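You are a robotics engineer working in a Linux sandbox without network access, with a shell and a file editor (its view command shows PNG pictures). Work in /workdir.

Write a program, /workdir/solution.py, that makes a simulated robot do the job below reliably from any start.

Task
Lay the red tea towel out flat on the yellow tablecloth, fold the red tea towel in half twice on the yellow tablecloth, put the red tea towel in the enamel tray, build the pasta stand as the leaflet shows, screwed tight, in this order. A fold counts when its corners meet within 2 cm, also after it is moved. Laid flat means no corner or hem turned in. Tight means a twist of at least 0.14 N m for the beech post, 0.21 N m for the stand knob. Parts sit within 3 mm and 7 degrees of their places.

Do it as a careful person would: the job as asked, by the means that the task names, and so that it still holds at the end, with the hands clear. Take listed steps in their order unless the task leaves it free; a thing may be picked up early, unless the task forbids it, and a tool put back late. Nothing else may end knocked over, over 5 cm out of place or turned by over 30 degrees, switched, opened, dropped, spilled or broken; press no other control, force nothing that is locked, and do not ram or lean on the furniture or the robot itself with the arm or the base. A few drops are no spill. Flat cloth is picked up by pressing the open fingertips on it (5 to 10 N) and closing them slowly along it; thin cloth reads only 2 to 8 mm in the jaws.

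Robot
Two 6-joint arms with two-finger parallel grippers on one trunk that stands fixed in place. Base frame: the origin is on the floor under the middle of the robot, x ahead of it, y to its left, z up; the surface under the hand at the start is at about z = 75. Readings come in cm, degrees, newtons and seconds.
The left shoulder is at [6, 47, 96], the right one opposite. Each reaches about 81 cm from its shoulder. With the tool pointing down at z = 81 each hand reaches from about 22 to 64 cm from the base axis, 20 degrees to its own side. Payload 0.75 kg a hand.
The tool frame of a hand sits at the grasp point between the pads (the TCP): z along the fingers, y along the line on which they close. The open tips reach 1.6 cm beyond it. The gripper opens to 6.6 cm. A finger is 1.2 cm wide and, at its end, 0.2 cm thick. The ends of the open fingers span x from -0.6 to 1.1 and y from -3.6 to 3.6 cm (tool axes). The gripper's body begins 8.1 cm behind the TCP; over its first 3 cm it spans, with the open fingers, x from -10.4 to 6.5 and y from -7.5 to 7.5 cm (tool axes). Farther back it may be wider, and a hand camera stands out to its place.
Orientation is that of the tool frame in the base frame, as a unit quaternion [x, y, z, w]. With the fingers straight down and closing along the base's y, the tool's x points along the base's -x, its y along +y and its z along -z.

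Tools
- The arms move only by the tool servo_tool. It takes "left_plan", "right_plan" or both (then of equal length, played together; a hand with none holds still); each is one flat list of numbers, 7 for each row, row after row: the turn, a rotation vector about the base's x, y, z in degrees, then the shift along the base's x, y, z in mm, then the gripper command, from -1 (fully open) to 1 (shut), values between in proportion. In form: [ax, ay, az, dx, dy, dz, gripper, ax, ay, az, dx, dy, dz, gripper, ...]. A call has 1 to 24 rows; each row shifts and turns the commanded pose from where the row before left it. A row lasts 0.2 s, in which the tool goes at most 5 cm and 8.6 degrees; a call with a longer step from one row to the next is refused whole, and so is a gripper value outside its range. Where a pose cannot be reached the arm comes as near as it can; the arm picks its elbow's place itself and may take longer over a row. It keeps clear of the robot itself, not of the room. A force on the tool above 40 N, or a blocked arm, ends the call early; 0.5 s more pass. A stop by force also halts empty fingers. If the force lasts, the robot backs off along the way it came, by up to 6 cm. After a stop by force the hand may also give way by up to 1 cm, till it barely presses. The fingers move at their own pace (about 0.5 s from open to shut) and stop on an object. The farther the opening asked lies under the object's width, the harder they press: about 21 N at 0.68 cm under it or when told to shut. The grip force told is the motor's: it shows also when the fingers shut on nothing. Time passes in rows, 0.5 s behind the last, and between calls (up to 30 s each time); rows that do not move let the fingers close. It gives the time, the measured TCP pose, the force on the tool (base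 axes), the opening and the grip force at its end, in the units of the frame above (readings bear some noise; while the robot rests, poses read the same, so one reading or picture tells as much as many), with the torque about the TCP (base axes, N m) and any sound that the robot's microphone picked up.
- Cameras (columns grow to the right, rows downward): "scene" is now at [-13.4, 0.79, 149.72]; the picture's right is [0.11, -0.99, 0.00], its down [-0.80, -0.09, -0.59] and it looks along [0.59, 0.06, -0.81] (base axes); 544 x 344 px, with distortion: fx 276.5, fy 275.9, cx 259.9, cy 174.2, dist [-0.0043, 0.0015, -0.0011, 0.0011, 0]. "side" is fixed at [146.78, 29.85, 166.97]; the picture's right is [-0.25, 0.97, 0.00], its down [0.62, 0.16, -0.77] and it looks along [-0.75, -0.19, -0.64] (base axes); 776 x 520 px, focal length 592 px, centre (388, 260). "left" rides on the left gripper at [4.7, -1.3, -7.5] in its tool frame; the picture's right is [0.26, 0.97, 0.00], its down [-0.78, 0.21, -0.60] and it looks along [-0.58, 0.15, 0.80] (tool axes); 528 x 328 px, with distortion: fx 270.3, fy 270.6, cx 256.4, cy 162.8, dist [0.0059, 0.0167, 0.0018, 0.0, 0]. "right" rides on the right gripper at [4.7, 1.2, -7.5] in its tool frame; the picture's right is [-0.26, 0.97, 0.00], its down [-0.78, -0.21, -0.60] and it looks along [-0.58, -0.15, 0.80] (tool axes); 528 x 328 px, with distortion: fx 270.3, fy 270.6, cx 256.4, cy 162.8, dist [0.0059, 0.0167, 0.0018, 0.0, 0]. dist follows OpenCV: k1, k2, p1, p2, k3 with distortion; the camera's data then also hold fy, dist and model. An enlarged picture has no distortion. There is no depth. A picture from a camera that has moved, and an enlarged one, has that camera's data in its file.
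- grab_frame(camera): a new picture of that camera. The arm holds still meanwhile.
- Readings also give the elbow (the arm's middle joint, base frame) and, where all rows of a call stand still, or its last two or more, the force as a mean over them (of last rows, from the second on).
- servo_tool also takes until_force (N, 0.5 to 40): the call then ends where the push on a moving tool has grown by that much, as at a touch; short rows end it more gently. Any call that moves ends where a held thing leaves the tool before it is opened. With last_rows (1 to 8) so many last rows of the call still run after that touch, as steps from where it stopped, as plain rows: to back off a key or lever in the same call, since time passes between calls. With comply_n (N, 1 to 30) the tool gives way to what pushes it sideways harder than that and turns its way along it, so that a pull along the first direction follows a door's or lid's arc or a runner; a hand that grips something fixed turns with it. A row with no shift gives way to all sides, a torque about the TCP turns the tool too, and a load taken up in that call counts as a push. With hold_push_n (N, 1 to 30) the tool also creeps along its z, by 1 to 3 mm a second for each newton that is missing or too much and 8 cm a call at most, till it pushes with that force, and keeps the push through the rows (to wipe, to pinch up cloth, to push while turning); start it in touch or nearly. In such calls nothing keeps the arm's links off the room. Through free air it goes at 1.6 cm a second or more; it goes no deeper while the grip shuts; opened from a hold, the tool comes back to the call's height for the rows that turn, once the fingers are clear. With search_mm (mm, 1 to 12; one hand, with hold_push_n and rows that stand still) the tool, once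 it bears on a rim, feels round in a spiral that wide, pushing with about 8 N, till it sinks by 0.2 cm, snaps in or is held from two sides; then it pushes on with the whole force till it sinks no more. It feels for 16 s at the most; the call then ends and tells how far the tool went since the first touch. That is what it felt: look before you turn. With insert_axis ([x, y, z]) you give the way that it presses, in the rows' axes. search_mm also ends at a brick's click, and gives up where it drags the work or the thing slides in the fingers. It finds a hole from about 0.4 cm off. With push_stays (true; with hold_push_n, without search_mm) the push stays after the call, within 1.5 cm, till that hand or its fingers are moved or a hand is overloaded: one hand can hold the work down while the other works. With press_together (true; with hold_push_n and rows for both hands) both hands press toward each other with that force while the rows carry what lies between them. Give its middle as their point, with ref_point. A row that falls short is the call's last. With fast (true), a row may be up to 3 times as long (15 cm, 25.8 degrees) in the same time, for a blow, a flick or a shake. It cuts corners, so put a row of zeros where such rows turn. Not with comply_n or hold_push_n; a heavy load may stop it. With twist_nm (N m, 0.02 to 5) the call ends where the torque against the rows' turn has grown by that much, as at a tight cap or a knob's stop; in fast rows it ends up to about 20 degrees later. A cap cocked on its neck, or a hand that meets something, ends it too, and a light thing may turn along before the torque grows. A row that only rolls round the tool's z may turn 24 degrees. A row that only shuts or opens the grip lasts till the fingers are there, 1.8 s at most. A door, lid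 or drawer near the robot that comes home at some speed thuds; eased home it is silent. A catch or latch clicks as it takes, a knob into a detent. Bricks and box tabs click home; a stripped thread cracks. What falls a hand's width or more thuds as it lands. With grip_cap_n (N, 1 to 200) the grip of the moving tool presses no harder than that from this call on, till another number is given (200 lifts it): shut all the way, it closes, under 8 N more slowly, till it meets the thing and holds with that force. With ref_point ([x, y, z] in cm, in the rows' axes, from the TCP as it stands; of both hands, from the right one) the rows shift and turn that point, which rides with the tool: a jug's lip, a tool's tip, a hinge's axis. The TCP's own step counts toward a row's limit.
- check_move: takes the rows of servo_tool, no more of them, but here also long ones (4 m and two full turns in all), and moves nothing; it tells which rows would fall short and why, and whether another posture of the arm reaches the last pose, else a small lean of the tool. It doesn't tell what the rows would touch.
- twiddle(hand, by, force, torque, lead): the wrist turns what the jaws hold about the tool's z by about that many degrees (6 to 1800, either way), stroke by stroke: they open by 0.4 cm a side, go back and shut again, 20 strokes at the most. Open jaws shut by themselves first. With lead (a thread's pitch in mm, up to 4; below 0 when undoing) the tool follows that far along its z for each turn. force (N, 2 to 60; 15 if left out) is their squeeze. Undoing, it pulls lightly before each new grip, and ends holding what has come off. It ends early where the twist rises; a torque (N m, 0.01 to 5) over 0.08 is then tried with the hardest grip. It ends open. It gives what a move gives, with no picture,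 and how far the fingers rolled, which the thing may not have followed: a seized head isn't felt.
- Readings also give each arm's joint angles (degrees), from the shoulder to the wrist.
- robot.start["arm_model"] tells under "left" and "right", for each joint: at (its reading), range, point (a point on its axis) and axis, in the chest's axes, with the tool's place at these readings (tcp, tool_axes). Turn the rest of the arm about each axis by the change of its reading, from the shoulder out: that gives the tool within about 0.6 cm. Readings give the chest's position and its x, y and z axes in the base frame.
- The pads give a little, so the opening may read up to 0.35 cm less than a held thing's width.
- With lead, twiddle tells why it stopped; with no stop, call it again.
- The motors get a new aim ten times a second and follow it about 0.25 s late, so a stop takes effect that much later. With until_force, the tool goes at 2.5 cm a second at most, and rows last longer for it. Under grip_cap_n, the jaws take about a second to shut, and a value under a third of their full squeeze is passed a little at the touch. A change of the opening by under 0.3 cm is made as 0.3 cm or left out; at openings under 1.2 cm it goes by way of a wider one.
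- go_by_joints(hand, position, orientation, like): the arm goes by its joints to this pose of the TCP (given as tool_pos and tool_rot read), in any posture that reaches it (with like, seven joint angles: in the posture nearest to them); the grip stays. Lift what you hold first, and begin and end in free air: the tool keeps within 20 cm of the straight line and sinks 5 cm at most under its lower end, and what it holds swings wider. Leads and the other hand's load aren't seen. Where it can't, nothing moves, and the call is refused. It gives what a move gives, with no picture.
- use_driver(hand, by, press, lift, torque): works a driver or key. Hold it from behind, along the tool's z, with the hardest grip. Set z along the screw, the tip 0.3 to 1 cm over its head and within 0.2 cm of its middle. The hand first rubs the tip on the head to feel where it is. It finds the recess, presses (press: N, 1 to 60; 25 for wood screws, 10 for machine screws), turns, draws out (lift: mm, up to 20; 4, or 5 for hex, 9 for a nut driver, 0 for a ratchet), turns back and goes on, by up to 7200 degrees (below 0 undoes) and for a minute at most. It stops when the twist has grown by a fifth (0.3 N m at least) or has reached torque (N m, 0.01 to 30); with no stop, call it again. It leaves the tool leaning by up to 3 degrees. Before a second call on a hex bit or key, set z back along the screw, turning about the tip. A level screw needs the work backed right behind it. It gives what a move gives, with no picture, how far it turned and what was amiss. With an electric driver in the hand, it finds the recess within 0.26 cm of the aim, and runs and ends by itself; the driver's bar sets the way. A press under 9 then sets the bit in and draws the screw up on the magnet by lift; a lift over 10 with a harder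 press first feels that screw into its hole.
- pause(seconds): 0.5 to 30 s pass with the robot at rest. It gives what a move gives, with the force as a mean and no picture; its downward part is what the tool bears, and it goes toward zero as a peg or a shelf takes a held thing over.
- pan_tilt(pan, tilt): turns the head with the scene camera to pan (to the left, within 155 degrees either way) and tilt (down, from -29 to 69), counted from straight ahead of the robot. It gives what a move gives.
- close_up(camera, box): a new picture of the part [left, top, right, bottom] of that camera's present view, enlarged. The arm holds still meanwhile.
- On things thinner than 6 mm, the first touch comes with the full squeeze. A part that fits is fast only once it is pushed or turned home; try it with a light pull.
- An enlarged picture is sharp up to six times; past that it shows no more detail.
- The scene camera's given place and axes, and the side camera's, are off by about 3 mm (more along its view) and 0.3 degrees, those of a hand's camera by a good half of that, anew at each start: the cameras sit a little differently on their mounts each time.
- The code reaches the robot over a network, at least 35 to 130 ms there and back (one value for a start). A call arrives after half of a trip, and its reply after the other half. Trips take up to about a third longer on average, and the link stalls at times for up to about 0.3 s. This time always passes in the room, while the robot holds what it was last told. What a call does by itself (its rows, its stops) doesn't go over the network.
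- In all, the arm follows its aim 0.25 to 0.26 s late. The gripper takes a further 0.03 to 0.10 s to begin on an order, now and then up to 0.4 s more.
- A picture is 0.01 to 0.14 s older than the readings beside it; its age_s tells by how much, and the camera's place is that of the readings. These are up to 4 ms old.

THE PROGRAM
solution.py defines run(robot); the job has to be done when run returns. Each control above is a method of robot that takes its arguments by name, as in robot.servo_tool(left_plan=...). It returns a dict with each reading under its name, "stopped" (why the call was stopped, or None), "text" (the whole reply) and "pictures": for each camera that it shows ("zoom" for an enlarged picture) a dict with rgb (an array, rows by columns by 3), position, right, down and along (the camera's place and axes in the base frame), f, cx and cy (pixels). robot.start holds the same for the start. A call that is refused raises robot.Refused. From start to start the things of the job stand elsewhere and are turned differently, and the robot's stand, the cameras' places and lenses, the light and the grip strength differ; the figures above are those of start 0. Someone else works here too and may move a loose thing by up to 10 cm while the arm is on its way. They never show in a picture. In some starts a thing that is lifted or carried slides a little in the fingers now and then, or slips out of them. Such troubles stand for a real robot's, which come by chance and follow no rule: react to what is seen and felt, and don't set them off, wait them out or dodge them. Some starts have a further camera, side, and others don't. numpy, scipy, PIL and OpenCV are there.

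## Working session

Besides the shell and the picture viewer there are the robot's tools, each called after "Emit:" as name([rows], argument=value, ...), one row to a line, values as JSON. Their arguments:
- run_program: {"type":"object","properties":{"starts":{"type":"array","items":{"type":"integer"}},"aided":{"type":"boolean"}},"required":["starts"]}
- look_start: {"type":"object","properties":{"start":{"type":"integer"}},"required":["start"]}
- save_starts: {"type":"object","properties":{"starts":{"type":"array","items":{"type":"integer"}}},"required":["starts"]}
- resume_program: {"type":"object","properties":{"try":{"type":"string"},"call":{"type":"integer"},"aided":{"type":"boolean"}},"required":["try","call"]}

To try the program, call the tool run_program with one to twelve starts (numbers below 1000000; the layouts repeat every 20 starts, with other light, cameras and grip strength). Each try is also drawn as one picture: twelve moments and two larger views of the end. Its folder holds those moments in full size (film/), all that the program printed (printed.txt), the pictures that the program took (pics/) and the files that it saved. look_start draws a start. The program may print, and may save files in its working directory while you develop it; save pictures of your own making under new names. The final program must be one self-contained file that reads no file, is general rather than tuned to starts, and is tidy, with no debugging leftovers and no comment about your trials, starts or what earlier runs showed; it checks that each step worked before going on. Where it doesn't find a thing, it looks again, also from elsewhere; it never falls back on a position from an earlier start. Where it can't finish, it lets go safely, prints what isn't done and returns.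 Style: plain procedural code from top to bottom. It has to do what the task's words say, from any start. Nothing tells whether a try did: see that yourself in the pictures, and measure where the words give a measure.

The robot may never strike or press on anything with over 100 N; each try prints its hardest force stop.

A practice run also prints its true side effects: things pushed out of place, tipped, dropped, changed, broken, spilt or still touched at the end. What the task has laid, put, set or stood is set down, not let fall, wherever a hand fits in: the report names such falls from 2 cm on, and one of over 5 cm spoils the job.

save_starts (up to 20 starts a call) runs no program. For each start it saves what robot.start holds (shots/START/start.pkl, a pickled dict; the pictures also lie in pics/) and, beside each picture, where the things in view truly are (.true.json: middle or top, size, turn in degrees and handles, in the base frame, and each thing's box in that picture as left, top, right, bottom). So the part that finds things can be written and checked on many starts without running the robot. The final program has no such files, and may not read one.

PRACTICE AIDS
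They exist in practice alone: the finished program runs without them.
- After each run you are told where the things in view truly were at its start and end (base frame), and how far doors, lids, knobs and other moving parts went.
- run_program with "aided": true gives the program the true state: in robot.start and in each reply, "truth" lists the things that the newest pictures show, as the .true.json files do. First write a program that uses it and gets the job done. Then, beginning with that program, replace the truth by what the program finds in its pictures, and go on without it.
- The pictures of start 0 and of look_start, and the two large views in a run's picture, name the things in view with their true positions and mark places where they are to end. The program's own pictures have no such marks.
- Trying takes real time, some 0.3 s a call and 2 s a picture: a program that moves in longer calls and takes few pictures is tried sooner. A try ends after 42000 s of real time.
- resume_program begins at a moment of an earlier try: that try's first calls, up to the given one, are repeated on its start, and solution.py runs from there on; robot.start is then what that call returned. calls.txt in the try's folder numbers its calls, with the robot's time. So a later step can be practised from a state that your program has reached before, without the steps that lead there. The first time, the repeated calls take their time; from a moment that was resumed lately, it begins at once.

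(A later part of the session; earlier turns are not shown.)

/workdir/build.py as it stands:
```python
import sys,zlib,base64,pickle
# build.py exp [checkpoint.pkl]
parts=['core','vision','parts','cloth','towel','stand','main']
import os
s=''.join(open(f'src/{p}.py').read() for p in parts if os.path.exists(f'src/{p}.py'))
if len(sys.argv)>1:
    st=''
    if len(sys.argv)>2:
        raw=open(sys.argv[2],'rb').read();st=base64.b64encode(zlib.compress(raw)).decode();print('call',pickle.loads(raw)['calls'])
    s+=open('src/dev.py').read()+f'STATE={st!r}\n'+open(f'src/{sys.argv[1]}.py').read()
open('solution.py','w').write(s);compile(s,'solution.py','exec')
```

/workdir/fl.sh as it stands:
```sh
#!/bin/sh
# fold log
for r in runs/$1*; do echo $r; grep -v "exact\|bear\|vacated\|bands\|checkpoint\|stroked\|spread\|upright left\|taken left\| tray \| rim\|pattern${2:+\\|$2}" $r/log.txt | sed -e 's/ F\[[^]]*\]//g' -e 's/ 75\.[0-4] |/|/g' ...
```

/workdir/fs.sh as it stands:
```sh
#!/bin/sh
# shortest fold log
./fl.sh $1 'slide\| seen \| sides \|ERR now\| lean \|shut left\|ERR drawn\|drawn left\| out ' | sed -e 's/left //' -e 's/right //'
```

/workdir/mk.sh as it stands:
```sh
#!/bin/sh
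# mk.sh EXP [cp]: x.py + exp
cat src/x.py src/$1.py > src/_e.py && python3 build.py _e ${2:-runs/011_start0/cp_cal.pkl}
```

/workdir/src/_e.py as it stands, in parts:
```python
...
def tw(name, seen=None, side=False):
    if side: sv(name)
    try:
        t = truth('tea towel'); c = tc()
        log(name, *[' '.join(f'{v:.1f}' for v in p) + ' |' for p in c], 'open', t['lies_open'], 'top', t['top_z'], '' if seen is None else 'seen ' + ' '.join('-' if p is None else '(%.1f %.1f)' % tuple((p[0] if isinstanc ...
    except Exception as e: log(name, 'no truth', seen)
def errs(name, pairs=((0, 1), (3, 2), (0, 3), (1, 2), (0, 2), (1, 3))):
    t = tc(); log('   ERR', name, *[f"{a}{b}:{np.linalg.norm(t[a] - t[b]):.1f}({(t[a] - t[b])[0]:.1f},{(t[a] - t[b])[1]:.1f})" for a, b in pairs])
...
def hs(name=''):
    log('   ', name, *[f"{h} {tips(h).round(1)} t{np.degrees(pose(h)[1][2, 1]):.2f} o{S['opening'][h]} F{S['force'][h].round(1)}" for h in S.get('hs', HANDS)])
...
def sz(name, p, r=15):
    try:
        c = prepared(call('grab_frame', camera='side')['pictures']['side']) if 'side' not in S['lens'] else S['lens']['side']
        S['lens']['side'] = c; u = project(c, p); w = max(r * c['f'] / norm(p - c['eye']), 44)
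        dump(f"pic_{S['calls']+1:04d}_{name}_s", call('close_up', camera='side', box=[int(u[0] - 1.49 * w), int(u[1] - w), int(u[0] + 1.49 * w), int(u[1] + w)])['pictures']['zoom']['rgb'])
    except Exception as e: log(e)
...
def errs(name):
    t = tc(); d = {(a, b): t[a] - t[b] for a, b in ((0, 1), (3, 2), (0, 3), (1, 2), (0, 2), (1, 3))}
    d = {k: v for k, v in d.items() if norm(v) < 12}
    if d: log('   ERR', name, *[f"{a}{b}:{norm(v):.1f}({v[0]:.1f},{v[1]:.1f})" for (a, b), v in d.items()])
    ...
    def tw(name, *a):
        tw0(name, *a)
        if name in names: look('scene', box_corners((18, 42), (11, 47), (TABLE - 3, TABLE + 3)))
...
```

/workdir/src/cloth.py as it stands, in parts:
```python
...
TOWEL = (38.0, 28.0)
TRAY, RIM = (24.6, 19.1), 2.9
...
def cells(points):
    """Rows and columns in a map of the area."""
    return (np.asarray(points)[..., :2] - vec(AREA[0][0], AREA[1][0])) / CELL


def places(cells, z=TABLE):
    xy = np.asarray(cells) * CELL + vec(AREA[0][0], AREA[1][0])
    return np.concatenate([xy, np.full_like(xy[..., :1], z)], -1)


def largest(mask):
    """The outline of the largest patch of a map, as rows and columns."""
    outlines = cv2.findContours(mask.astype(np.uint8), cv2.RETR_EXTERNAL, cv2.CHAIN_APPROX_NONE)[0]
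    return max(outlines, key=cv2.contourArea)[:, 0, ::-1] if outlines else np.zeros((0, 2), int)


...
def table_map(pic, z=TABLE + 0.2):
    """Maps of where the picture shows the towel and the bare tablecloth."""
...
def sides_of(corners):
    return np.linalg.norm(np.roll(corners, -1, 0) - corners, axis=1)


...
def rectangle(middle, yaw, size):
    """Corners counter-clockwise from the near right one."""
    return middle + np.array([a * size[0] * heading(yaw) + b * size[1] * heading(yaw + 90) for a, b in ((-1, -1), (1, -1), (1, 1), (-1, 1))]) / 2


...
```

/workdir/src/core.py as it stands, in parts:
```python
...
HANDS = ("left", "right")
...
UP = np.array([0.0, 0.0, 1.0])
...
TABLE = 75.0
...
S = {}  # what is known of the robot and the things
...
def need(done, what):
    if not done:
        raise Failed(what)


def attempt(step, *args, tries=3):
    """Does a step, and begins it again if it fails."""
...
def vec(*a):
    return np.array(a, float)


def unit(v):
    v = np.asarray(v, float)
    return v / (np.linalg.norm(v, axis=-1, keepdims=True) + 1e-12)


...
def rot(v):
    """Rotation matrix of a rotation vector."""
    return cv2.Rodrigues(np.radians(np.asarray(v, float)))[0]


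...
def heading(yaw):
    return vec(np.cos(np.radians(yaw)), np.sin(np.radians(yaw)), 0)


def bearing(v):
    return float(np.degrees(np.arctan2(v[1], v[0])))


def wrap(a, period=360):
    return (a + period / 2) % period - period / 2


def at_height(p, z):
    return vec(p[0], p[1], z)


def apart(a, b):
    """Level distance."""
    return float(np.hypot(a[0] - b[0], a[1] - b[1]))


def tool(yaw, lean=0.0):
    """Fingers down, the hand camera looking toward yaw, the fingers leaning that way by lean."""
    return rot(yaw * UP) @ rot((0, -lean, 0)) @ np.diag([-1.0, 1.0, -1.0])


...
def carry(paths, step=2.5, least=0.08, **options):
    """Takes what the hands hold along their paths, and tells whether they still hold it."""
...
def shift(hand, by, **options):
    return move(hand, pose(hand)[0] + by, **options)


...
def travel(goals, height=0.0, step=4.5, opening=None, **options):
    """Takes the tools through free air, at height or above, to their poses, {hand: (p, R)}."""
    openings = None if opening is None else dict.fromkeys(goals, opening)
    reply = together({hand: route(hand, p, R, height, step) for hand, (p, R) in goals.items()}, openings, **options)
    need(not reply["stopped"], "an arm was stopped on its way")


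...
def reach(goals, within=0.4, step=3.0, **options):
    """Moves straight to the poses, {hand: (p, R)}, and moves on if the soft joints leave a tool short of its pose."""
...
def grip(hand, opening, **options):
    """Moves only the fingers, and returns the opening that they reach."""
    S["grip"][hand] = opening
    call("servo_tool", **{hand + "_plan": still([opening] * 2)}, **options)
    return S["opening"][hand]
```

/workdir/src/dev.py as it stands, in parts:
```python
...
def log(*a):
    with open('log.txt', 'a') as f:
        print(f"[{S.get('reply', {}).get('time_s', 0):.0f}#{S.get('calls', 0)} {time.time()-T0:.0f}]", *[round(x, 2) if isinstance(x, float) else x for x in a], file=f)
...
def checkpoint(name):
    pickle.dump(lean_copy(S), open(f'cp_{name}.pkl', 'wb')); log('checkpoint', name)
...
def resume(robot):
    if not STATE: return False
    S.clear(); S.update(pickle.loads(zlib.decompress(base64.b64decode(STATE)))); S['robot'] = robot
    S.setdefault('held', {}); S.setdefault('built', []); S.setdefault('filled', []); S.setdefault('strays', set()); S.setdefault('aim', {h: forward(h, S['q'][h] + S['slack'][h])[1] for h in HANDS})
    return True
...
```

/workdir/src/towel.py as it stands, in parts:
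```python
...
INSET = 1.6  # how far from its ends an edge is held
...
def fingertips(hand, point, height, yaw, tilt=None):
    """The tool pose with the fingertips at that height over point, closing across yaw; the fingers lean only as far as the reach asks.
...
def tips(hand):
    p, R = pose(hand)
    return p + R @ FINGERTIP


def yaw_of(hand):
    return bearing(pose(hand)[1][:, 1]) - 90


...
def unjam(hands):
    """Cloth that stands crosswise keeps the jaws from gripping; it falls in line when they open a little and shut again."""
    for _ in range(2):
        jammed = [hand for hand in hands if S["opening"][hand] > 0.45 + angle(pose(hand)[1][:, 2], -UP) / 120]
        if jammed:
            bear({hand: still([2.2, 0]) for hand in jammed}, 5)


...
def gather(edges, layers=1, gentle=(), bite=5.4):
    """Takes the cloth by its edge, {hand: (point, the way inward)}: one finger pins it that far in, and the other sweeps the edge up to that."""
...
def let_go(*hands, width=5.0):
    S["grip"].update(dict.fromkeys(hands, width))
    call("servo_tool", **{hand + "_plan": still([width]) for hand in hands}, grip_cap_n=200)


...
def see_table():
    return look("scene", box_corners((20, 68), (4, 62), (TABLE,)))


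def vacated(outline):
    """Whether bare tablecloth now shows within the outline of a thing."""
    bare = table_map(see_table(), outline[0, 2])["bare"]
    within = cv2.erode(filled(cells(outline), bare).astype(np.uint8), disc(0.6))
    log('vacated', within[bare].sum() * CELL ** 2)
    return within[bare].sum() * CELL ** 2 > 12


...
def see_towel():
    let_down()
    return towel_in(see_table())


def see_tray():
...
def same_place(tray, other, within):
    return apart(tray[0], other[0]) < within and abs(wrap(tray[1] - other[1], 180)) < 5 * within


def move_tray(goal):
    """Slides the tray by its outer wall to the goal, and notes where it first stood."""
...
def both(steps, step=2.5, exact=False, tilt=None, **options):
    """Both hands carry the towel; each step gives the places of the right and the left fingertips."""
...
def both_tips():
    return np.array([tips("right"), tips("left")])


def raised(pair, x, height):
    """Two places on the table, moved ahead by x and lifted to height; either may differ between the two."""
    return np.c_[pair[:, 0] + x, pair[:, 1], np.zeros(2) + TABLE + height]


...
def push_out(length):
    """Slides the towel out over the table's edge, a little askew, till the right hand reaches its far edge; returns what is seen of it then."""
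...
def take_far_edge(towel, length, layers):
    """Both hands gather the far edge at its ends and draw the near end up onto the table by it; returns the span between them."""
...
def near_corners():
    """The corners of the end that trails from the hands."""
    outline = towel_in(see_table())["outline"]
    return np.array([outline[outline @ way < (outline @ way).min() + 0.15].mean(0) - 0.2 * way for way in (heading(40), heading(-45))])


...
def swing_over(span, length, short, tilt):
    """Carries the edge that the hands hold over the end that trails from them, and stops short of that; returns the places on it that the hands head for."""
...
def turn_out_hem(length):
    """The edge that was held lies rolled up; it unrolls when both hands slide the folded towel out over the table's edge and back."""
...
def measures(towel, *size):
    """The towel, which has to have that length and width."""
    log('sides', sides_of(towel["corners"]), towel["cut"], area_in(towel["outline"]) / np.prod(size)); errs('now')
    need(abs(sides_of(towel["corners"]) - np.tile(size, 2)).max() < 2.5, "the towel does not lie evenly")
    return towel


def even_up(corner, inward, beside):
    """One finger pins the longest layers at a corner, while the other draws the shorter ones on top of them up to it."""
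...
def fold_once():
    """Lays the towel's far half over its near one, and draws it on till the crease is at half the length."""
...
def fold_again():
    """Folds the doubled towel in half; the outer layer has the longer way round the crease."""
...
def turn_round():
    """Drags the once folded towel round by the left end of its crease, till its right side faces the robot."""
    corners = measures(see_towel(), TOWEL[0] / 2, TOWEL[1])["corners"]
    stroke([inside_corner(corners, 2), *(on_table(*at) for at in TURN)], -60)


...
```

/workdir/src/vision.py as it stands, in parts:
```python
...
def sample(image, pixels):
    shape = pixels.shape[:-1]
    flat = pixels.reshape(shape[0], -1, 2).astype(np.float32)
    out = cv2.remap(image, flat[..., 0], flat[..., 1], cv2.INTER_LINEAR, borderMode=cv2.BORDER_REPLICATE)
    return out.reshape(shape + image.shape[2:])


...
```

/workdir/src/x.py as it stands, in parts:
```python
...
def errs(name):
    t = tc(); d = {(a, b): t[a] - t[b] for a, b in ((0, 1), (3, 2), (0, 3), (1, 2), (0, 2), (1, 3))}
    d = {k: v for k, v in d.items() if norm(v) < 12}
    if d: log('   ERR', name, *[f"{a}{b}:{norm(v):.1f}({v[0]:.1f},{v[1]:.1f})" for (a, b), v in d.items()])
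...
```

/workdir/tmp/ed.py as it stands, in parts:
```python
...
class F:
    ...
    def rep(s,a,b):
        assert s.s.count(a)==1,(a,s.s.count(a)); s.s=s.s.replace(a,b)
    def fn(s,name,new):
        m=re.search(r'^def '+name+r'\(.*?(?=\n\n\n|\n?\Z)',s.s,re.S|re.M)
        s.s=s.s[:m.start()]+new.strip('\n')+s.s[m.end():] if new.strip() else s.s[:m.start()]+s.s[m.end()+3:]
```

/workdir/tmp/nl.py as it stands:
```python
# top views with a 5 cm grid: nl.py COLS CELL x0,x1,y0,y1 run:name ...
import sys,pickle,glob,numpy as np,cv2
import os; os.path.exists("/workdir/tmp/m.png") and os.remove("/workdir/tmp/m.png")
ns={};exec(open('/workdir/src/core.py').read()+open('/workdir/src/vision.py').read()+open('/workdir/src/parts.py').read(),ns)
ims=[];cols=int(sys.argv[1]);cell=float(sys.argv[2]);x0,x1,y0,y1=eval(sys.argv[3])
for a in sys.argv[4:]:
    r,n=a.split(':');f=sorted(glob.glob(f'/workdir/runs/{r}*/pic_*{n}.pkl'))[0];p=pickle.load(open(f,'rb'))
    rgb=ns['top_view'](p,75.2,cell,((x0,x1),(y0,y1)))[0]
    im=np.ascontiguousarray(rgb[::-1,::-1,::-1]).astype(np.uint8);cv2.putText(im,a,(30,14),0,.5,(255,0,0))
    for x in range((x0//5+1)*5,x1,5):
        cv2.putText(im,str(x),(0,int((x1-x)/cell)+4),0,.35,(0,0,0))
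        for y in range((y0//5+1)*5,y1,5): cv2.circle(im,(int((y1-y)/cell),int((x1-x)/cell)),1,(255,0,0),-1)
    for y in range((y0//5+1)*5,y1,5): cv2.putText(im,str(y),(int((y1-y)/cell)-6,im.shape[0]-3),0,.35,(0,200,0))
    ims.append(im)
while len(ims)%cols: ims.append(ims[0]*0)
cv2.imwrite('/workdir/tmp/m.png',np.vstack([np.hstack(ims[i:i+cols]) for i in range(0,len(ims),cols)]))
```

View /workdir/tmp/m.png

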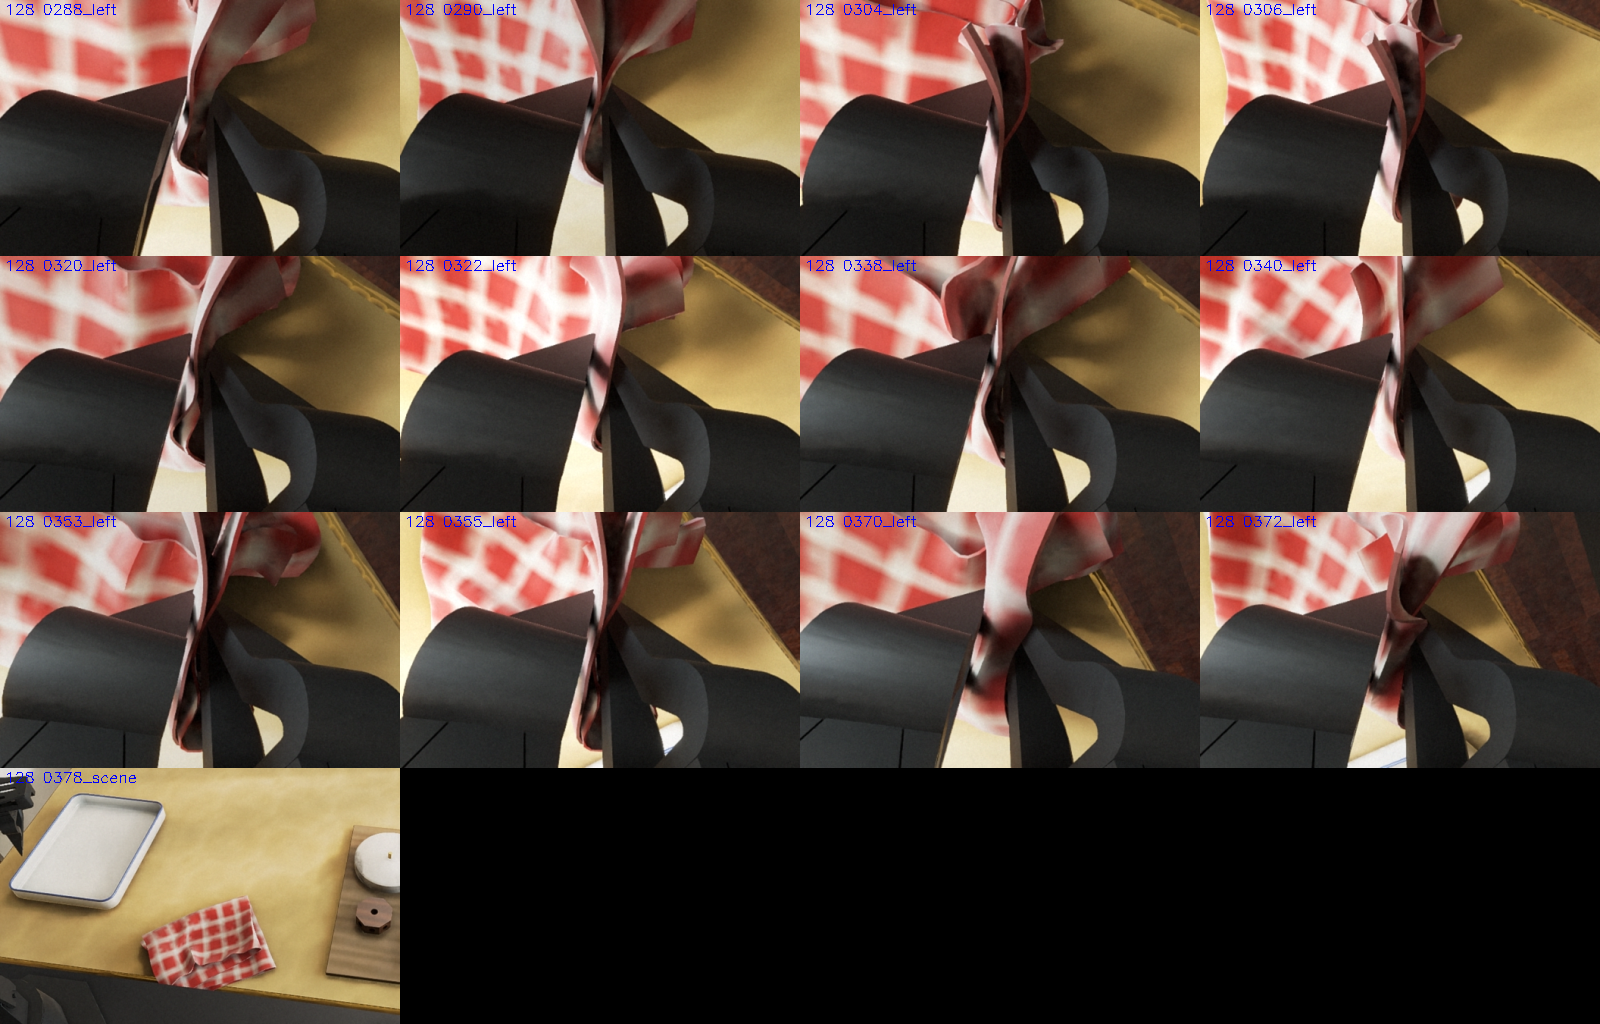

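```bash
cd /workdir && cat > /tmp/p.py <<'E'
import sys; sys.path.append('tmp')
from ed import F
with F('cloth') as f:
    f.rep('wrap(bearing(max(box[1] - box[0], box[2] - box[1], key=norm)), 180)', 'wrap(bearing(max(box[1] - box[0], box[2] - box[1], key=norm)) + 45, 180) - 45')
    s=f.s if hasattr(f,'s') else None
with F('towel') as f:
    f.fn('move_tray', '''def move_tray(goal):
    """Slides and turns the tray by its outer wall to the goal, and notes where it first stood."""
    tray = see_tray()
    if not same_place(tray, goal, 2):
        steps = zip(*(np.linspace(a, b, 7) for a, b in zip(tray, goal)))
        (p, R), *path = [(at_height(middle + heading(yaw + 90) * TRAY[1] / 2, TABLE + RIM + 0.3), tool(yaw)) for middle, yaw in steps]
        travel({"left": (p + 4 * UP, R)}, TABLE + 10, opening=3.4)
        need(not vacated(rectangle(tray[0] + RIM * UP, tray[1], TRAY)), "the tray has been moved")
        reach({"left": (p, R)}, step=1.5)
        S.setdefault("home", tray)
        grip("left", 0)
        carry({"left": path}, 1.2)
        let_go("left", width=3)
        need(same_place(see_tray(), goal, 2), "the tray did not come along")
''')
    f.fn('lift_into_tray', '''def line_up_tray():
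    """Brings the tray end on to the open side of the folded towel."""
    corners = measures(see_towel(), TOWEL[1] / 2, TOWEL[0] / 2)["corners"]
    middle = corners[2:].mean(0) + (TRAY[0] / 2 + 4.5) * heading(85)
    middle[0] = max(middle[0], S["edge"] + TRAY[1] / 2 + 3)
    move_tray((middle, bearing(corners.mean(0) - middle)))


def draw_into_tray():
    """Gathers all four layers close to their corners, where they cannot slide apart, and draws the towel in over the rim."""
    corners, (middle, yaw) = see_towel()["corners"], see_tray()
    out, ahead = np.cross(unit(corners[3] - corners[2]), UP), -heading(yaw)
    gather({"left": (corners[3] + 4.2 * unit(corners[2] - corners[3]), -out)}, 4, bite=5.7)
    hs('pinched')
    unjam(["left"])
    hs('pinched'); tw('gathered')
    start, held = tips("left"), yaw_of("left")
    middle, turned = middle + 2.7 * np.cross(UP, ahead), held + wrap(bearing(ahead) - bearing(out))
    up = [(start + 0.5 * out, 2, held), (start + 2 * out, 7, held)]
    over = [(middle + by * ahead, height, turned) for by, height in ((-11, 6.5), (-2, 4.5), (3.5, 2.2))]
    for path in (up, over):
        need(carry({"left": [fingertips("left", *at) for at in path]}, 1.2), "the towel slipped from the hand")
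        hs('carried'); tw('carried')
    let_go("left", width=3.5)
    shift("left", 1.5 * ahead + UP, rest=0)
    middle, yaw = see_tray()
    outline = places(largest(table_map(see_table(), TABLE + 1)["towel"]))
    tw('in'); errs('IN'); sz('in', middle, 13); log(abs((outline - middle) @ rot(yaw * UP)).max(0))
    need(len(outline) and (abs((outline - middle) @ rot(yaw * UP))[:, :2] < vec(*TRAY) / 2 + 1).all(), "the towel is not in the tray")
''')
    f.rep('    attempt(lift_into_tray)\n', '    attempt(line_up_tray)\n    attempt(draw_into_tray)\n')
    f.rep('def swing_over(span, length, short, tilt):', 'def swing_over(span, arc, tilt):')
    f.rep('''    arc = [(short + back * (length / 2 - short), 1.6 + up * (length / 2 - 8)) for back, up in ((0.75, 0.95), (0.4, 0.7), (0.15, 0.4), (0, 0))]
''', '')
    f.rep('length, 1), length, 7.5, -20)', 'length, 1), ARCS[1], -20)')
    f.rep('length, 2), length, 3.6, 0)', 'length, 2), ARCS[2], 0)')
    f.rep('TURN = (', 'ARCS = {1: ((16.1, 12), (12.1, 9.3), (9.2, 6), (7.5, 1.6)), 2: ((13.2, 10.3), (9.5, 9.5), (6.3, 7.4), (4.3, 4.3), (3.6, 1.6))}\nTURN = (')
    f.rep('''    corners = see_towel()["corners"]
    errs('unjogged')
    even_up(corners[3], unit(corners[2] - corners[3]), unit(corners[0] - corners[3]))
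''', '')
E
cat tmp/ed.py; python3 /tmp/p.py; cat > src/e54.py <<'E'
LIMIT = 1200
def run(robot):
    resume(robot); S["board"] += np.random.uniform(-0.05, 0.05)
    try:
        turn_round(); c = see_towel()['corners']; errs('TURNED'); checkpoint('turned')
        fold_again(); c = see_towel()['corners']; errs('F2'); log('SIDES', sides_of(c)); checkpoint('fold2')
        line_up_tray(); draw_into_tray()
    except Failed as e: log('FAILED', e)
E
./mk.sh e54 runs/117_start3/cp_fold1.pkl
```

```text
import re
class F:
    def __init__(s,p): s.p='/workdir/src/'+p+'.py'; s.s=open(s.p).read()
    def __enter__(s): return s
    def __exit__(s,t,*a):
        if t is None: open(s.p,'w').write(s.s)
    def rep(s,a,b):
        assert s.s.count(a)==1,(a,s.s.count(a)); s.s=s.s.replace(a,b)
    def fn(s,name,new):
        m=re.search(r'^def '+name+r'\(.*?(?=\n\n\n|\n?\Z)',s.s,re.S|re.M)
        s.s=s.s[:m.start()]+new.strip('\n')+s.s[m.end():] if new.strip() else s.s[:m.start()]+s.s[m.end()+3:]
call 198
```

Emit:
resume_program(try="117_start3", call=198, aided=true)

```text
start 3: the program ran to its end; ended at 442 s after 57 calls; force stops 0; side effects: towel tray was pushed out of place; picture: runs/129_start3/film.png
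truly, at the start (base frame, cm): red tea towel middle [46.3, 26.5, 75.9], its own corners [[29.9, 33.9, 75.1], [28.1, 20.8, 75.1], [63.4, 20.1, 75.1], [61.7, 34.9, 75.1]], 51% lying open; yellow tablecloth top [58.6, 16.1, 75.0], turned -90.0 degrees; towel tray top [41.3, 52.3, 75.4], turned -93.0 degrees; marble foot middle [50.1, 3.1, 77.6], turned -90.0 degrees; walnut hub middle [34.6, 5.1, 77.0], turned -90.0 degrees; brass washer middle [49.1, -12.9, 76.9], turned -90.0 degrees; drying rod middle [36.1, -2.4, 77.1], turned -90.0 degrees; drying rod middle [36.1, -6.2, 77.1], turned -90.0 degrees; drying rod middle [36.1, -10.0, 77.1], turned -90.0 degrees; drying rod middle [36.1, -13.8, 77.1], turned -90.0 degrees; drying rod middle [36.1, -17.6, 77.1], turned -90.0 degrees; drying rod middle [36.1, -21.4, 77.1], turned -90.0 degrees; drying rod middle [36.1, -25.2, 77.1], turned -90.0 degrees; drying rod middle [36.1, -29.0, 77.1], turned -90.0 degrees; beech post middle [55.6, -17.8, 77.7], turned 0.0 degrees; stand knob middle [49.1, -20.9, 77.4], turned -90.0 degrees
truly, at the end (base frame, cm): red tea towel middle [30.1, 22.3, 75.6], its own corners [[22.7, 30.7, 75.4], [25.6, 31.8, 75.1], [25.7, 31.9, 75.4], [21.1, 30.3, 75.7]], 27% lying open; yellow tablecloth top [58.6, 16.1, 75.0], turned -90.0 degrees; towel tray top [46.1, 59.1, 75.4], turned -91.0 degrees; marble foot middle [50.1, 3.1, 77.6], turned -90.0 degrees; walnut hub middle [37.7, 4.6, 77.0], turned -91.0 degrees; brass washer middle [49.1, -12.9, 76.9], turned -90.0 degrees; drying rod middle [36.1, -2.4, 77.1], turned -90.0 degrees; drying rod middle [36.1, -6.2, 77.1], turned -90.0 degrees; drying rod middle [36.1, -10.0, 77.1], turned -90.0 degrees; drying rod middle [36.1,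 -13.8, 77.1], turned -90.0 degrees; drying rod middle [36.1, -17.6, 77.1], turned -90.0 degrees; drying rod middle [36.1, -21.4, 77.1], turned -90.0 degrees; drying rod middle [36.1, -25.2, 77.1], turned -90.0 degrees; drying rod middle [36.1, -29.0, 77.1], turned -90.0 degrees; beech post middle [55.6, -17.8, 77.7], turned 0.0 degrees; stand knob middle [49.1, -20.9, 77.4], turned -90.0 degrees
```

```bash
cd /workdir; tail -1 runs/129*/log.txt | cut -c1-30; sed -i 's/^    d = {k: v for k, v in d.items() if norm(v) < 12}$/    d = {k: v for k, v in d.items() if norm(v) < 12}; w = max([norm(v) for v in d.values()] + [0]); name += " W%.1f" % w; d = {k: v for k, v in d.items() if len(d) < 6 or k[0] == 0}/' src/x.py; ./fs.sh 129 | cut -c1-220; ls runs/129*/pic_* | sed 's/.*pic_//' | tr '\n' ' '
```

```text
[442#255 213] FAILED the towel
runs/129_start3
#210 ERR TURNED 01:0.7(-0.1,-0.3,-0.6) 32:0.3(0.2,-0.2,-0.1)
#230 planned [40.56 13.46 41.35 26.13]
#234 pressed [39.2 26.5 74.9] o6.36 [38.8 13.6 75.3] o6.33
#236 pinched [36.3 26.7 75. ] o0.33 [36.3 14.1 75.3] o0.3
#236 pinched 22.2 30.4 67.8|20.7 30.4 68.0|37.6 29.6 76.7|37.3 28.9 76.7| 
#240 drawn 26.9 33.5| 26.9 33.4 75.6|40.9 29.9 85.3|40.6 29.2 85.2| 
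#240 near [21.51 14.87 26.06 32.81] span 12.7
#242 low [28.6 28.6 76.8] o0.33 [25.7 16.3 76.9] o0.27
#242 low 27.4 33.4| 27.3 33.4| 30.3 31.4 78.5|29.9 30.8 78.5| 
#245 ERR released 01:0.4(0.0,0.0,-0.4) 32:1.8(1.5,-0.8,-0.5) 03:3.6(3.3,1.3,-0.2) 12:4.8(4.8,0.5,-0.3) 02:4.9(4.8,0.5,-0.7) 13:3.6(3.3,1.3,0.2)
#249 ERR pressed 01:0.3(0.0,0.0,-0.3) 32:1.8(1.6,-0.6,-0.4) 03:3.4(3.2,1.1,-0.2) 12:4.8(4.8,0.5,-0.3) 02:4.9(4.8,0.5,-0.6) 13:3.4(3.2,1.1,0.1)
#250 slid [23.7 29.1 75.3] o0.0 [24.2 16.3 75.6] o0.0
#250 slid 21.7 31.4 69.7|20.0 31.6 70.0|17.7 30.1 66.7|18.4 30.4 68.2| 
#251 slid [33.7 29.7 75.3] o0.0 [33.2 15.8 75.7] o0.0
#251 slid 25.9 32.2| 26.0 32.4| 21.4 30.6 75.7|22.9 31.1| 
#254 ERR F2 01:0.3(-0.1,-0.1,-0.3) 32:1.7(1.6,0.4,-0.3) 03:3.1(2.9,1.1,-0.3) 12:4.9(4.6,1.6,-0.3) 02:4.8(4.5,1.5,-0.6) 13:3.2(3.0,1.2,0.0)
#254 SIDES [12.47 17.29 17.54 19. ]
#255 FAILED the towel does not lie evenly
0199_scene.pkl 0201_scene.pkl 0210_scene.pkl 0211_scene.pkl 0212_scene.pkl 0214_scene.pkl 0221_scene.pkl 0223_scene.pkl 0230_scene.pkl 0232_scene.pkl 0240_scene.pkl 0245_scene.pkl 0247_scene.pkl 0254_scene.pkl 0255_scene.pkl 
```

```bash
cd /workdir && python3 tmp/nl.py 4 0.08 17,48,8,40 129:0230_scene 129:0240_scene 129:0245_scene 129:0254_scene; ./fs.sh 118 | cut -c1-200 | head -24
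```

```text
runs/118_start3
#259 ERR released 01:0.7(0.2,0.6,-0.4) 32:2.1(1.8,0.4,0.9) 03:2.5(-1.6,1.1,-1.5) 12:0.9(0.0,0.9,-0.2) 02:1.6(0.2,1.5,-0.6) 13:2.2(-1.8,0.5,-1.1)
#263 ERR pressed 01:0.7(0.2,0.6,-0.4) 32:2.0(1.8,0.3,0.9) 03:2.5(-1.6,1.1,-1.5) 12:0.8(0.0,0.8,-0.2) 02:1.5(0.2,1.4,-0.6) 13:2.2(-1.8,0.5,-1.1)
#264 slid [23.6 29.6 75.3] o0.0 [23.6 15.8 75.5] o0.0
#264 slid 22.2 32.5 67.7|19.4 32.2 67.3|19.3 31.8 68.4|18.6 32.8 70.7| 
#265 slid [34. 30.1 75.3] o0.0 [33.6 16.2 75.5] o0.0
#265 slid 24.1 33.5| 24.1 33.1 75.5|24.1 32.0 75.5|25.9 33.0 76.2| 
#268 ERR F2 01:0.6(-0.1,0.4,-0.4) 32:2.2(1.8,1.0,0.8) 03:2.3(-1.9,0.5,-1.2) 12:1.1(0.0,1.1,0.0) 02:1.6(-0.1,1.5,-0.4) 13:2.0(-1.8,0.1,-0.8)
#268 [15.46 18.98 14.01 18.58]
```

View /workdir/tmp/m.png

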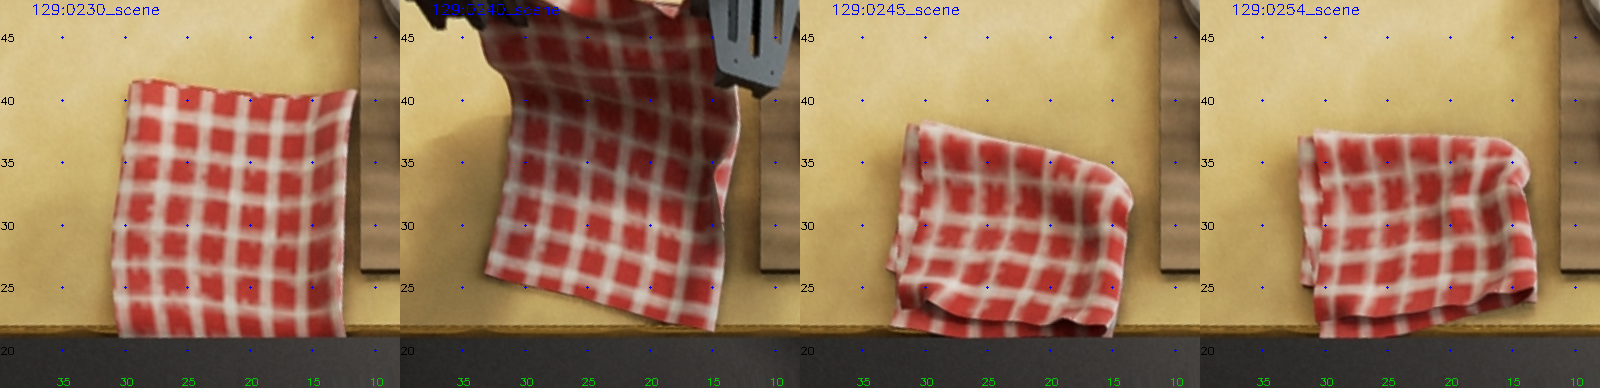

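```bash
cd /workdir && for r in 099 100 101 102 116 117 120; do ./fl.sh $r | grep 'runs\|drawn left\| near \|low left\|crease\|ERR F\|SIDES\|pinched left' | sed -e 's/left //' -e 's/right //' -e 's/\(-\?[0-9]*:[0-9.]* \)\{3,\}//' -e 's/ 02:.*//' | cut -c1-130; done
```

```text
runs/099_start3
runs/100_start3
#152 pinched [41.8 38.6 74.9] o0.3 [38.3 15.5 75.4] o0.21
#156 drawn [46.5 42.9 96.6] o0.27 [47. 19.2 96.9] o0.21
#156 near [26.36 21.46 31.19 48.77] bite [3.5 3.91] span 23.66
runs/101_start3
#162 pinched [40.6 38.3 75. ] o0.3 [37.4 14.4 75.3] o0.24
#165 drawn [49.9 38.2 96.6] o0.3 [45.7 14.4 96.9] o0.24
#165 near [25.7 21.08 35.28 47.1 ] span 24.09
#168 low [39. 43.5 76. ] o0.3 [30.6 20.8 76.2] o0.24
#182 ERR F1 01:2.9(1.3,-1.6) 32:5.2(-4.9,1.5)
runs/102_start3
#154 pinched [37.7 37.8 74.9] o0.27 [36.6 14. 75.3] o0.3
#158 drawn [51.7 38.7 85.6] o0.27 [51.6 14.8 85.5] o0.27
#158 near [21.91 14.67 23.01 42.19] span 23.96
#161 low [27.7 40.1 76.1] o0.27 [26.8 16.2 76.2] o0.27
#174 ERR F1 01:1.1(-0.4,-0.7) 32:2.0(-1.6,0.4)
#214 pinched [37.9 28.4 75. ] o0.84 [37.5 13.5 75.3] o0.69
#217 drawn [41.9 29.7 85.6] o0.6 [41.6 14.7 85.3] o0.39
#217 near [21.31 14.67 23.7 32.1 ] span 15.11
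#219 low [28.4 30.6 76.2] o0.63 [26.4 15.6 76.2] o0.36
#233 ERR F2 01:0.8(-0.1,0.6) 32:2.0(1.1,1.5) 03:2.9(-2.3,-0.9) 12:1.1(-1.1,0.0)
runs/116_start3
#156 pinched [37.3 36.3 74.9] o1.32 [36.6 14.2 75.3] o0.24
#161 drawn [44.8 36.8 86.5] o0.78 [44.8 14.3 86.7] o0.21
#161 near [22.11 16.87 25.39 44.17] span 22.31
#163 low [32.6 39.8 76.7] o0.78 [29.7 17.6 76.5] o0.21
#164 crease [18.65 18.32]
#166 low [32.4 39.5 76.2] o0.78 [29.8 18.2 76.5] o0.21
#167 crease [18.29 18.11]
#179 ERR F1 01:10.8(-10.8,-0.1,-0.3) 32:6.5(-6.4,1.0,-0.3)
#217 pinched [35. 27. 74.9] o0.27 [35.6 13.9 75.3] o0.45
#221 drawn [39.6 27.6 83.3] o0.27 [39.9 14.3 84.3] o0.39
#221 near [24.15 14.37 26.23 31.77] span 13.24
#222 low [33.1 27.5 76.8] o0.27 [31.6 14. 76.8] o0.39
#223 crease [15.43 14.28]
#224 low [31.6 27.3 76.5] o0.27 [28. 14.9 76.3] o0.39
#225 FAILED the crease is not to be seen
runs/117_start3
#198 ERR F1 01:0.9(0.1,-0.1,-0.9) 32:0.3(0.3,0.0,-0.1)
#246 pinched [36. 25.8 75. ] o0.3 [36.4 13.7 75.3] o0.42
#250 drawn [39.8 26.6 83.6] o0.3 [39.8 14.2 84.3] o0.3
#250 near [21.91 12.07 23.7 30.3 ] span 12.34
#252 low [30.7 26.2 76.7] o0.3 [29.5 13.9 76.7] o0.3
#253 crease [15.58 15.46]
#255 low [26.9 26.2 76.7] o0.3 [25.2 14.5 76.2] o0.33
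#256 FAILED the crease is not to be seen
runs/120_start3
#152 pinched [38.4 35.8 74.9] o0.24 [36.8 13.7 75.3] o0.3
#157 drawn [44.9 36.4 86.9] o0.24 [44.8 14.1 85.9] o0.27
#157 near [22.51 13.87 23.1 41.26] span 22.27
#159 low [30.5 37.6 76.7] o0.24 [30. 15.2 76.4] o0.27
#160 crease [19.32 19.1 ]
#161 low [29.1 37.4 76.5] o0.24 [28.4 15.6 76.4] o0.27
#173 ERR F1 01:1.0(0.4,-0.9,-0.3) 32:2.2(-1.6,-0.4,-1.5)
#173 SIDES [16.92 27.21 17.91 28.61]
#218 pinched [36.6 26.9 75. ] o0.45 [36. 13.7 75.3] o0.39
#223 drawn [39.7 27.8 83.5] o0.36 [39.8 14.4 83.9] o0.39
#223 near [22.71 16.87 25.14 33.3 ] span 13.48
#225 low [28.3 29.3 76.6] o0.36 [26.2 15.9 76.6] o0.39
```

```bash
cd /workdir; ls runs/116*/pic_* runs/117*/pic_* runs/120*/pic_* runs/118*/pic_* | sed 's/runs.//; s/_start3.pic//; s/_scene.pkl//' | tr '\n' ' '; python3 tmp/nl.py 4 0.09 18,48,10,46 116:0164_scene 117:0198_scene 120:0160_scene 120:0173_scene 117:0253_scene 117:0256_scene 118:0259_scene 118:0268_scene
```

```text
116_0128 116_0129 116_0131 116_0138 116_0140 116_0147 116_0149 116_0161 116_0164 116_0167 116_0170 116_0172 116_0179 116_0180 116_0182 116_0191 116_0192 116_0193 116_0195 116_0202 116_0204 116_0211 116_0213 116_0221 116_0223 116_0225 117_0171 117_0173 117_0180 117_0182 117_0189 117_0191 117_0198 117_0199 117_0201 117_0210 117_0211 117_0212 117_0214 117_0221 117_0223 117_0230 117_0232 117_0239 117_0241 117_0250 117_0253 117_0256 118_0259 118_0261 118_0268 118_0270_f2_s.pkl 120_0128 120_0129 120_0131 120_0138 120_0140 120_0147 120_0149 120_0157 120_0160 120_0164 120_0166 120_0173 120_0174 120_0176 120_0185 120_0186 120_0187 120_0189 120_0196 120_0198 120_0205 120_0207 120_0213 120_0215 120_0223 120_0228 120_0230 120_0237 120_0239 
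```

View /workdir/tmp/m.png

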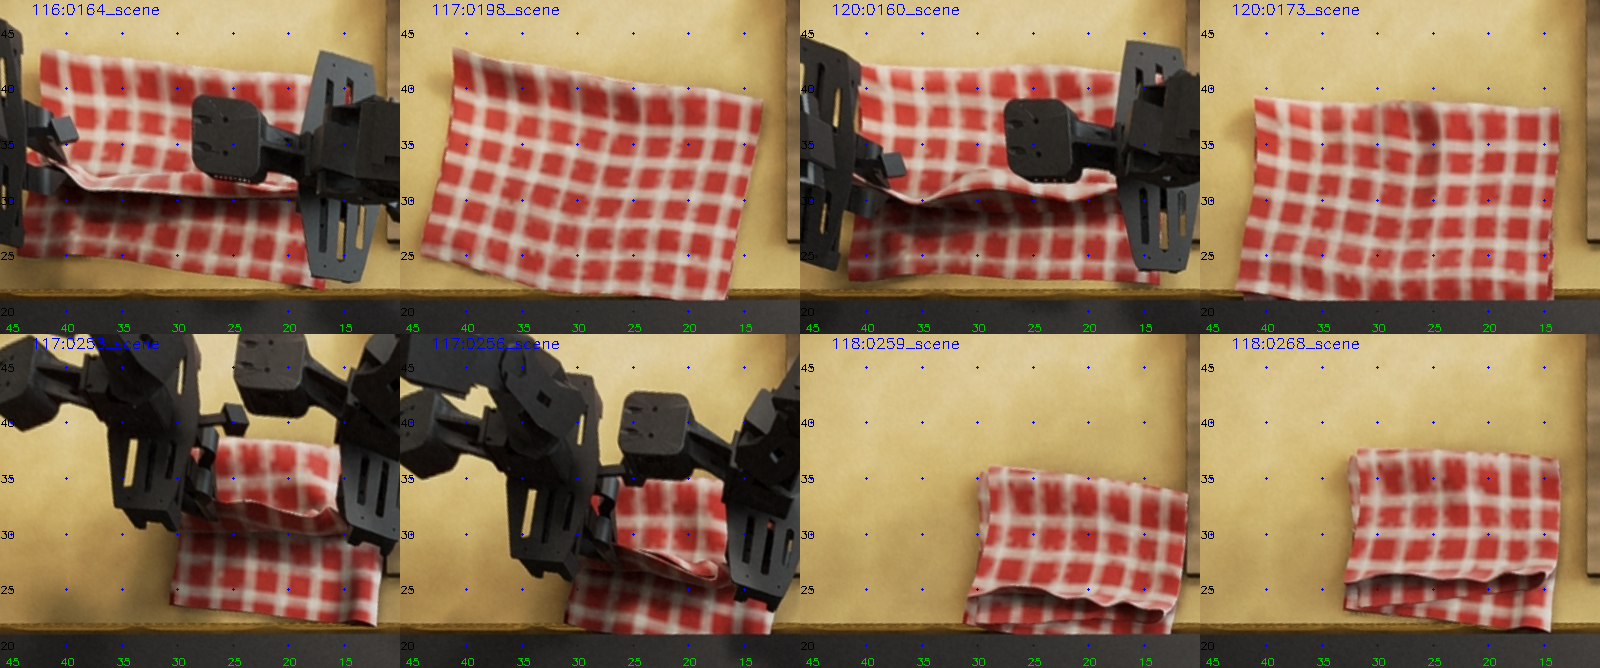

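```bash
cd /workdir && cat > /tmp/p.py <<'E'
import sys; sys.path.append('tmp')
from ed import F
with F('towel') as f:
    f.rep('ARCS = {1: ((16.1, 12), (12.1, 9.3), (9.2, 6), (7.5, 1.6)), 2: ((13.2, 10.3), (9.5, 9.5), (6.3, 7.4), (4.3, 4.3), (3.6, 1.6))}\n', '')
    f.rep('raised(pair, length - 7.5, 10.5)]', 'raised(pair, 0.85 * length - 1.8, 0.2 * length + 5.4)]')
    f.rep('raised(pair, length / 2 + 4, 0.3 * length)', 'raised(pair, length / 2 + 6, 0.32 * length)')
    f.fn('crease_from', '''def lower_half(pair):
    """How far the towel's near edge and its crease lie ahead of two places."""
    m, v = table_map(see_table()), unit(pair[1] - pair[0])
    u, beside = np.cross(v, UP), np.arange(-2, apart(*pair) + 3, 0.3)
    found = []
    for ahead, beyond in ((np.arange(4, -7, -0.1), ~m["towel"]), (np.arange(8, 25, 0.1), m["bare"])):
        grid = cells(pair[0] + beside[:, None, None] * v + ahead[:, None] * u)[..., ::-1]
        towel, beyond = (sample(mask.astype(np.float32), grid) > 0.5 for mask in (m["towel"], beyond))
        rows, steps = np.nonzero(towel[:, :-18] & towel[:, 10:-8] & ~towel[:, 11:-7] & beyond[:, 14:-4] & beyond[:, 18:])
        need(len(rows) > 12, "the crease is not to be seen")
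        line = least_squares(lambda c: np.polyval(c, beside[rows]) - ahead[steps + 10], (0, 0), loss="soft_l1", f_scale=0.2).x
        found.append(np.polyval(line, (0, apart(*pair))))
    return found
''')
    f.fn('swing_over', '''def swing_over(span, length, aside_by, tilt):
    """Carries the edge that the hands hold over the end that trails from them, anew with a wider or narrower swing till the crease is at half the length."""
    near = near_corners()
    hs('drawn'); tw('drawn'); errs('drawn'); log('near', near[:, :2].ravel(), 'span', span)
    v = unit(near[1] - near[0])
    pair, u = near[1] - np.outer(2 * INSET + aside_by + vec(span, 0), v), np.cross(v, UP)
    radii = np.full(2, length / 2 - 6)
    for _ in range(4):
        arc = [(length / 2 - radii * heading(a)[0], np.maximum((radii - 0.8) * heading(a)[1], 1.6)) for a in (85, 62, 40, 20, 0)]
        both([raised(pair + np.outer(along, u), 0, height) for along, height in arc], 1.2, True, tilt)
        edge, crease = lower_half(pair)
        pair = pair + np.outer(edge, u)
        excess = crease + CREASE - edge - length / 2
        log('SWING', radii, 'edge', edge, 'excess', excess, 'along', (both_tips() - pair) @ u)
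        if abs(excess).max() < 0.4:
            break
        radii = np.clip(length / 2 - (both_tips() - pair) @ u + np.where(excess > 0, 1.7, 1.3) * excess, length / 2 - 9, length / 2 - 2)
    hs('low'); tw('low')
    let_go(*HANDS, width=3.2)
''')
    f.fn('fold_once', '''def fold_once():
    """Lays the towel's far half over its near one."""
    length, width = TOWEL
    measures(see_towel(), length, width)
    swing_over(take_far_edge(push_out(length), length, 1) - 0.4, length, 1.1, -20)
    turn_out_hem(length / 2)
''')
    f.fn('fold_again', '''def fold_again():
    """Folds the doubled towel in half; the outer layer has the longer way round the crease."""
    length, width = TOWEL[1], TOWEL[0] / 2
    measures(see_towel(), length, width)
    swing_over(take_far_edge(push_out(length), length, 2), length, -0.5, -10)
    turn_out_hem(length / 2)
''')
    f.rep('ASKEW = -6\n', 'ASKEW = -6\nCREASE = 0.5\n')
E
python3 /tmp/p.py; ./mk.sh e54 runs/117_start3/cp_fold1.pkl; cat > fq.sh <<'E'
#!/bin/sh
# very short fold log
for r in "$@"; do ./fl.sh $r | grep 'runs\|SWING\| near \|ERR [A-Z]\|ERR released\|SIDES\|pinched left\|FAILED\|AGAIN\|stopped\|Error' | sed -e 's/pinched left \[[^]]*\]/pinched/' -e 's/right \[[^]]*\]//' ; tail -1 runs/$r*/log.txt | cut -d']' -f1; done
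E
chmod +x fq.sh
```

```text
call 198
```

Emit:
resume_program(try="117_start3", call=198, aided=true)

```text
start 3: the program ran to its end; ended at 416 s after 45 calls; force stops 0; side effects: towel tray was pushed out of place; pasta towel is still touched; picture: runs/130_start3/film.png
truly, at the start (base frame, cm): red tea towel middle [46.3, 26.5, 75.9], its own corners [[29.9, 33.9, 75.1], [28.1, 20.8, 75.1], [63.4, 20.1, 75.1], [61.7, 34.9, 75.1]], 51% lying open; yellow tablecloth top [58.6, 16.1, 75.0], turned -90.0 degrees; towel tray top [41.3, 52.3, 75.4], turned -93.0 degrees; marble foot middle [50.1, 3.1, 77.6], turned -90.0 degrees; walnut hub middle [34.6, 5.1, 77.0], turned -90.0 degrees; brass washer middle [49.1, -12.9, 76.9], turned -90.0 degrees; drying rod middle [36.1, -2.4, 77.1], turned -90.0 degrees; drying rod middle [36.1, -6.2, 77.1], turned -90.0 degrees; drying rod middle [36.1, -10.0, 77.1], turned -90.0 degrees; drying rod middle [36.1, -13.8, 77.1], turned -90.0 degrees; drying rod middle [36.1, -17.6, 77.1], turned -90.0 degrees; drying rod middle [36.1, -21.4, 77.1], turned -90.0 degrees; drying rod middle [36.1, -25.2, 77.1], turned -90.0 degrees; drying rod middle [36.1, -29.0, 77.1], turned -90.0 degrees; beech post middle [55.6, -17.8, 77.7], turned 0.0 degrees; stand knob middle [49.1, -20.9, 77.4], turned -90.0 degrees
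truly, at the end (base frame, cm): red tea towel middle [33.7, 23.1, 76.0], its own corners [[34.1, 30.9, 78.5], [28.6, 33.4, 75.1], [28.6, 33.5, 75.6], [34.3, 31.0, 78.6]], 27% lying open; yellow tablecloth top [58.6, 16.1, 75.0], turned -90.0 degrees; towel tray top [46.1, 59.1, 75.4], turned -91.0 degrees; marble foot middle [50.1, 3.1, 77.6], turned -90.0 degrees; walnut hub middle [37.7, 4.6, 77.0], turned -91.0 degrees; brass washer middle [49.1, -12.9, 76.9], turned -90.0 degrees; drying rod middle [36.1, -2.4, 77.1], turned -90.0 degrees; drying rod middle [36.1, -6.2, 77.1], turned -90.0 degrees; drying rod middle [36.1, -10.0, 77.1], turned -90.0 degrees; drying rod middle [36.1, -13.8, 77.1], turned -90.0 degrees; drying rod middle [36.1, -17.6, 77.1], turned -90.0 degrees; drying rod middle [36.1, -21.4, 77.1], turned -90.0 degrees; drying rod middle [36.1, -25.2, 77.1], turned -90.0 degrees; drying rod middle [36.1, -29.0, 77.1], turned -90.0 degrees; beech post middle [55.6, -17.8, 77.7], turned 0.0 degrees; stand knob middle [49.1, -20.9, 77.4], turned -90.0 degrees
```

View /workdir/tmp/m.png

```text
The path /workdir/tmp/m.png does not exist. Please provide a valid path.
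```

```bash
cd /workdir && python3 tmp/nl.py 2 0.08 18,52,8,42 130:0240_scene 130:0243_scene
```

```text
(no output)
```

View /workdir/tmp/m.png

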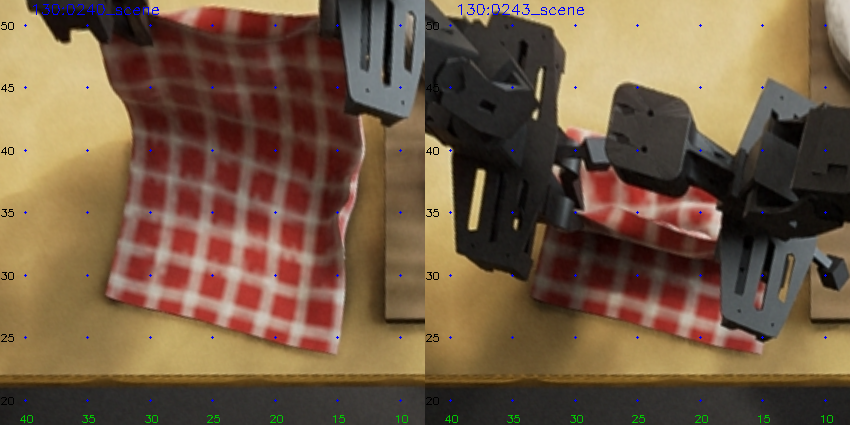

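```bash
cd /workdir && sed -i 's/length, -0.5, -10)/length, -0.5, 9)/' src/towel.py && ./mk.sh e54 runs/117_start3/cp_fold1.pkl
```

```text
call 198
```

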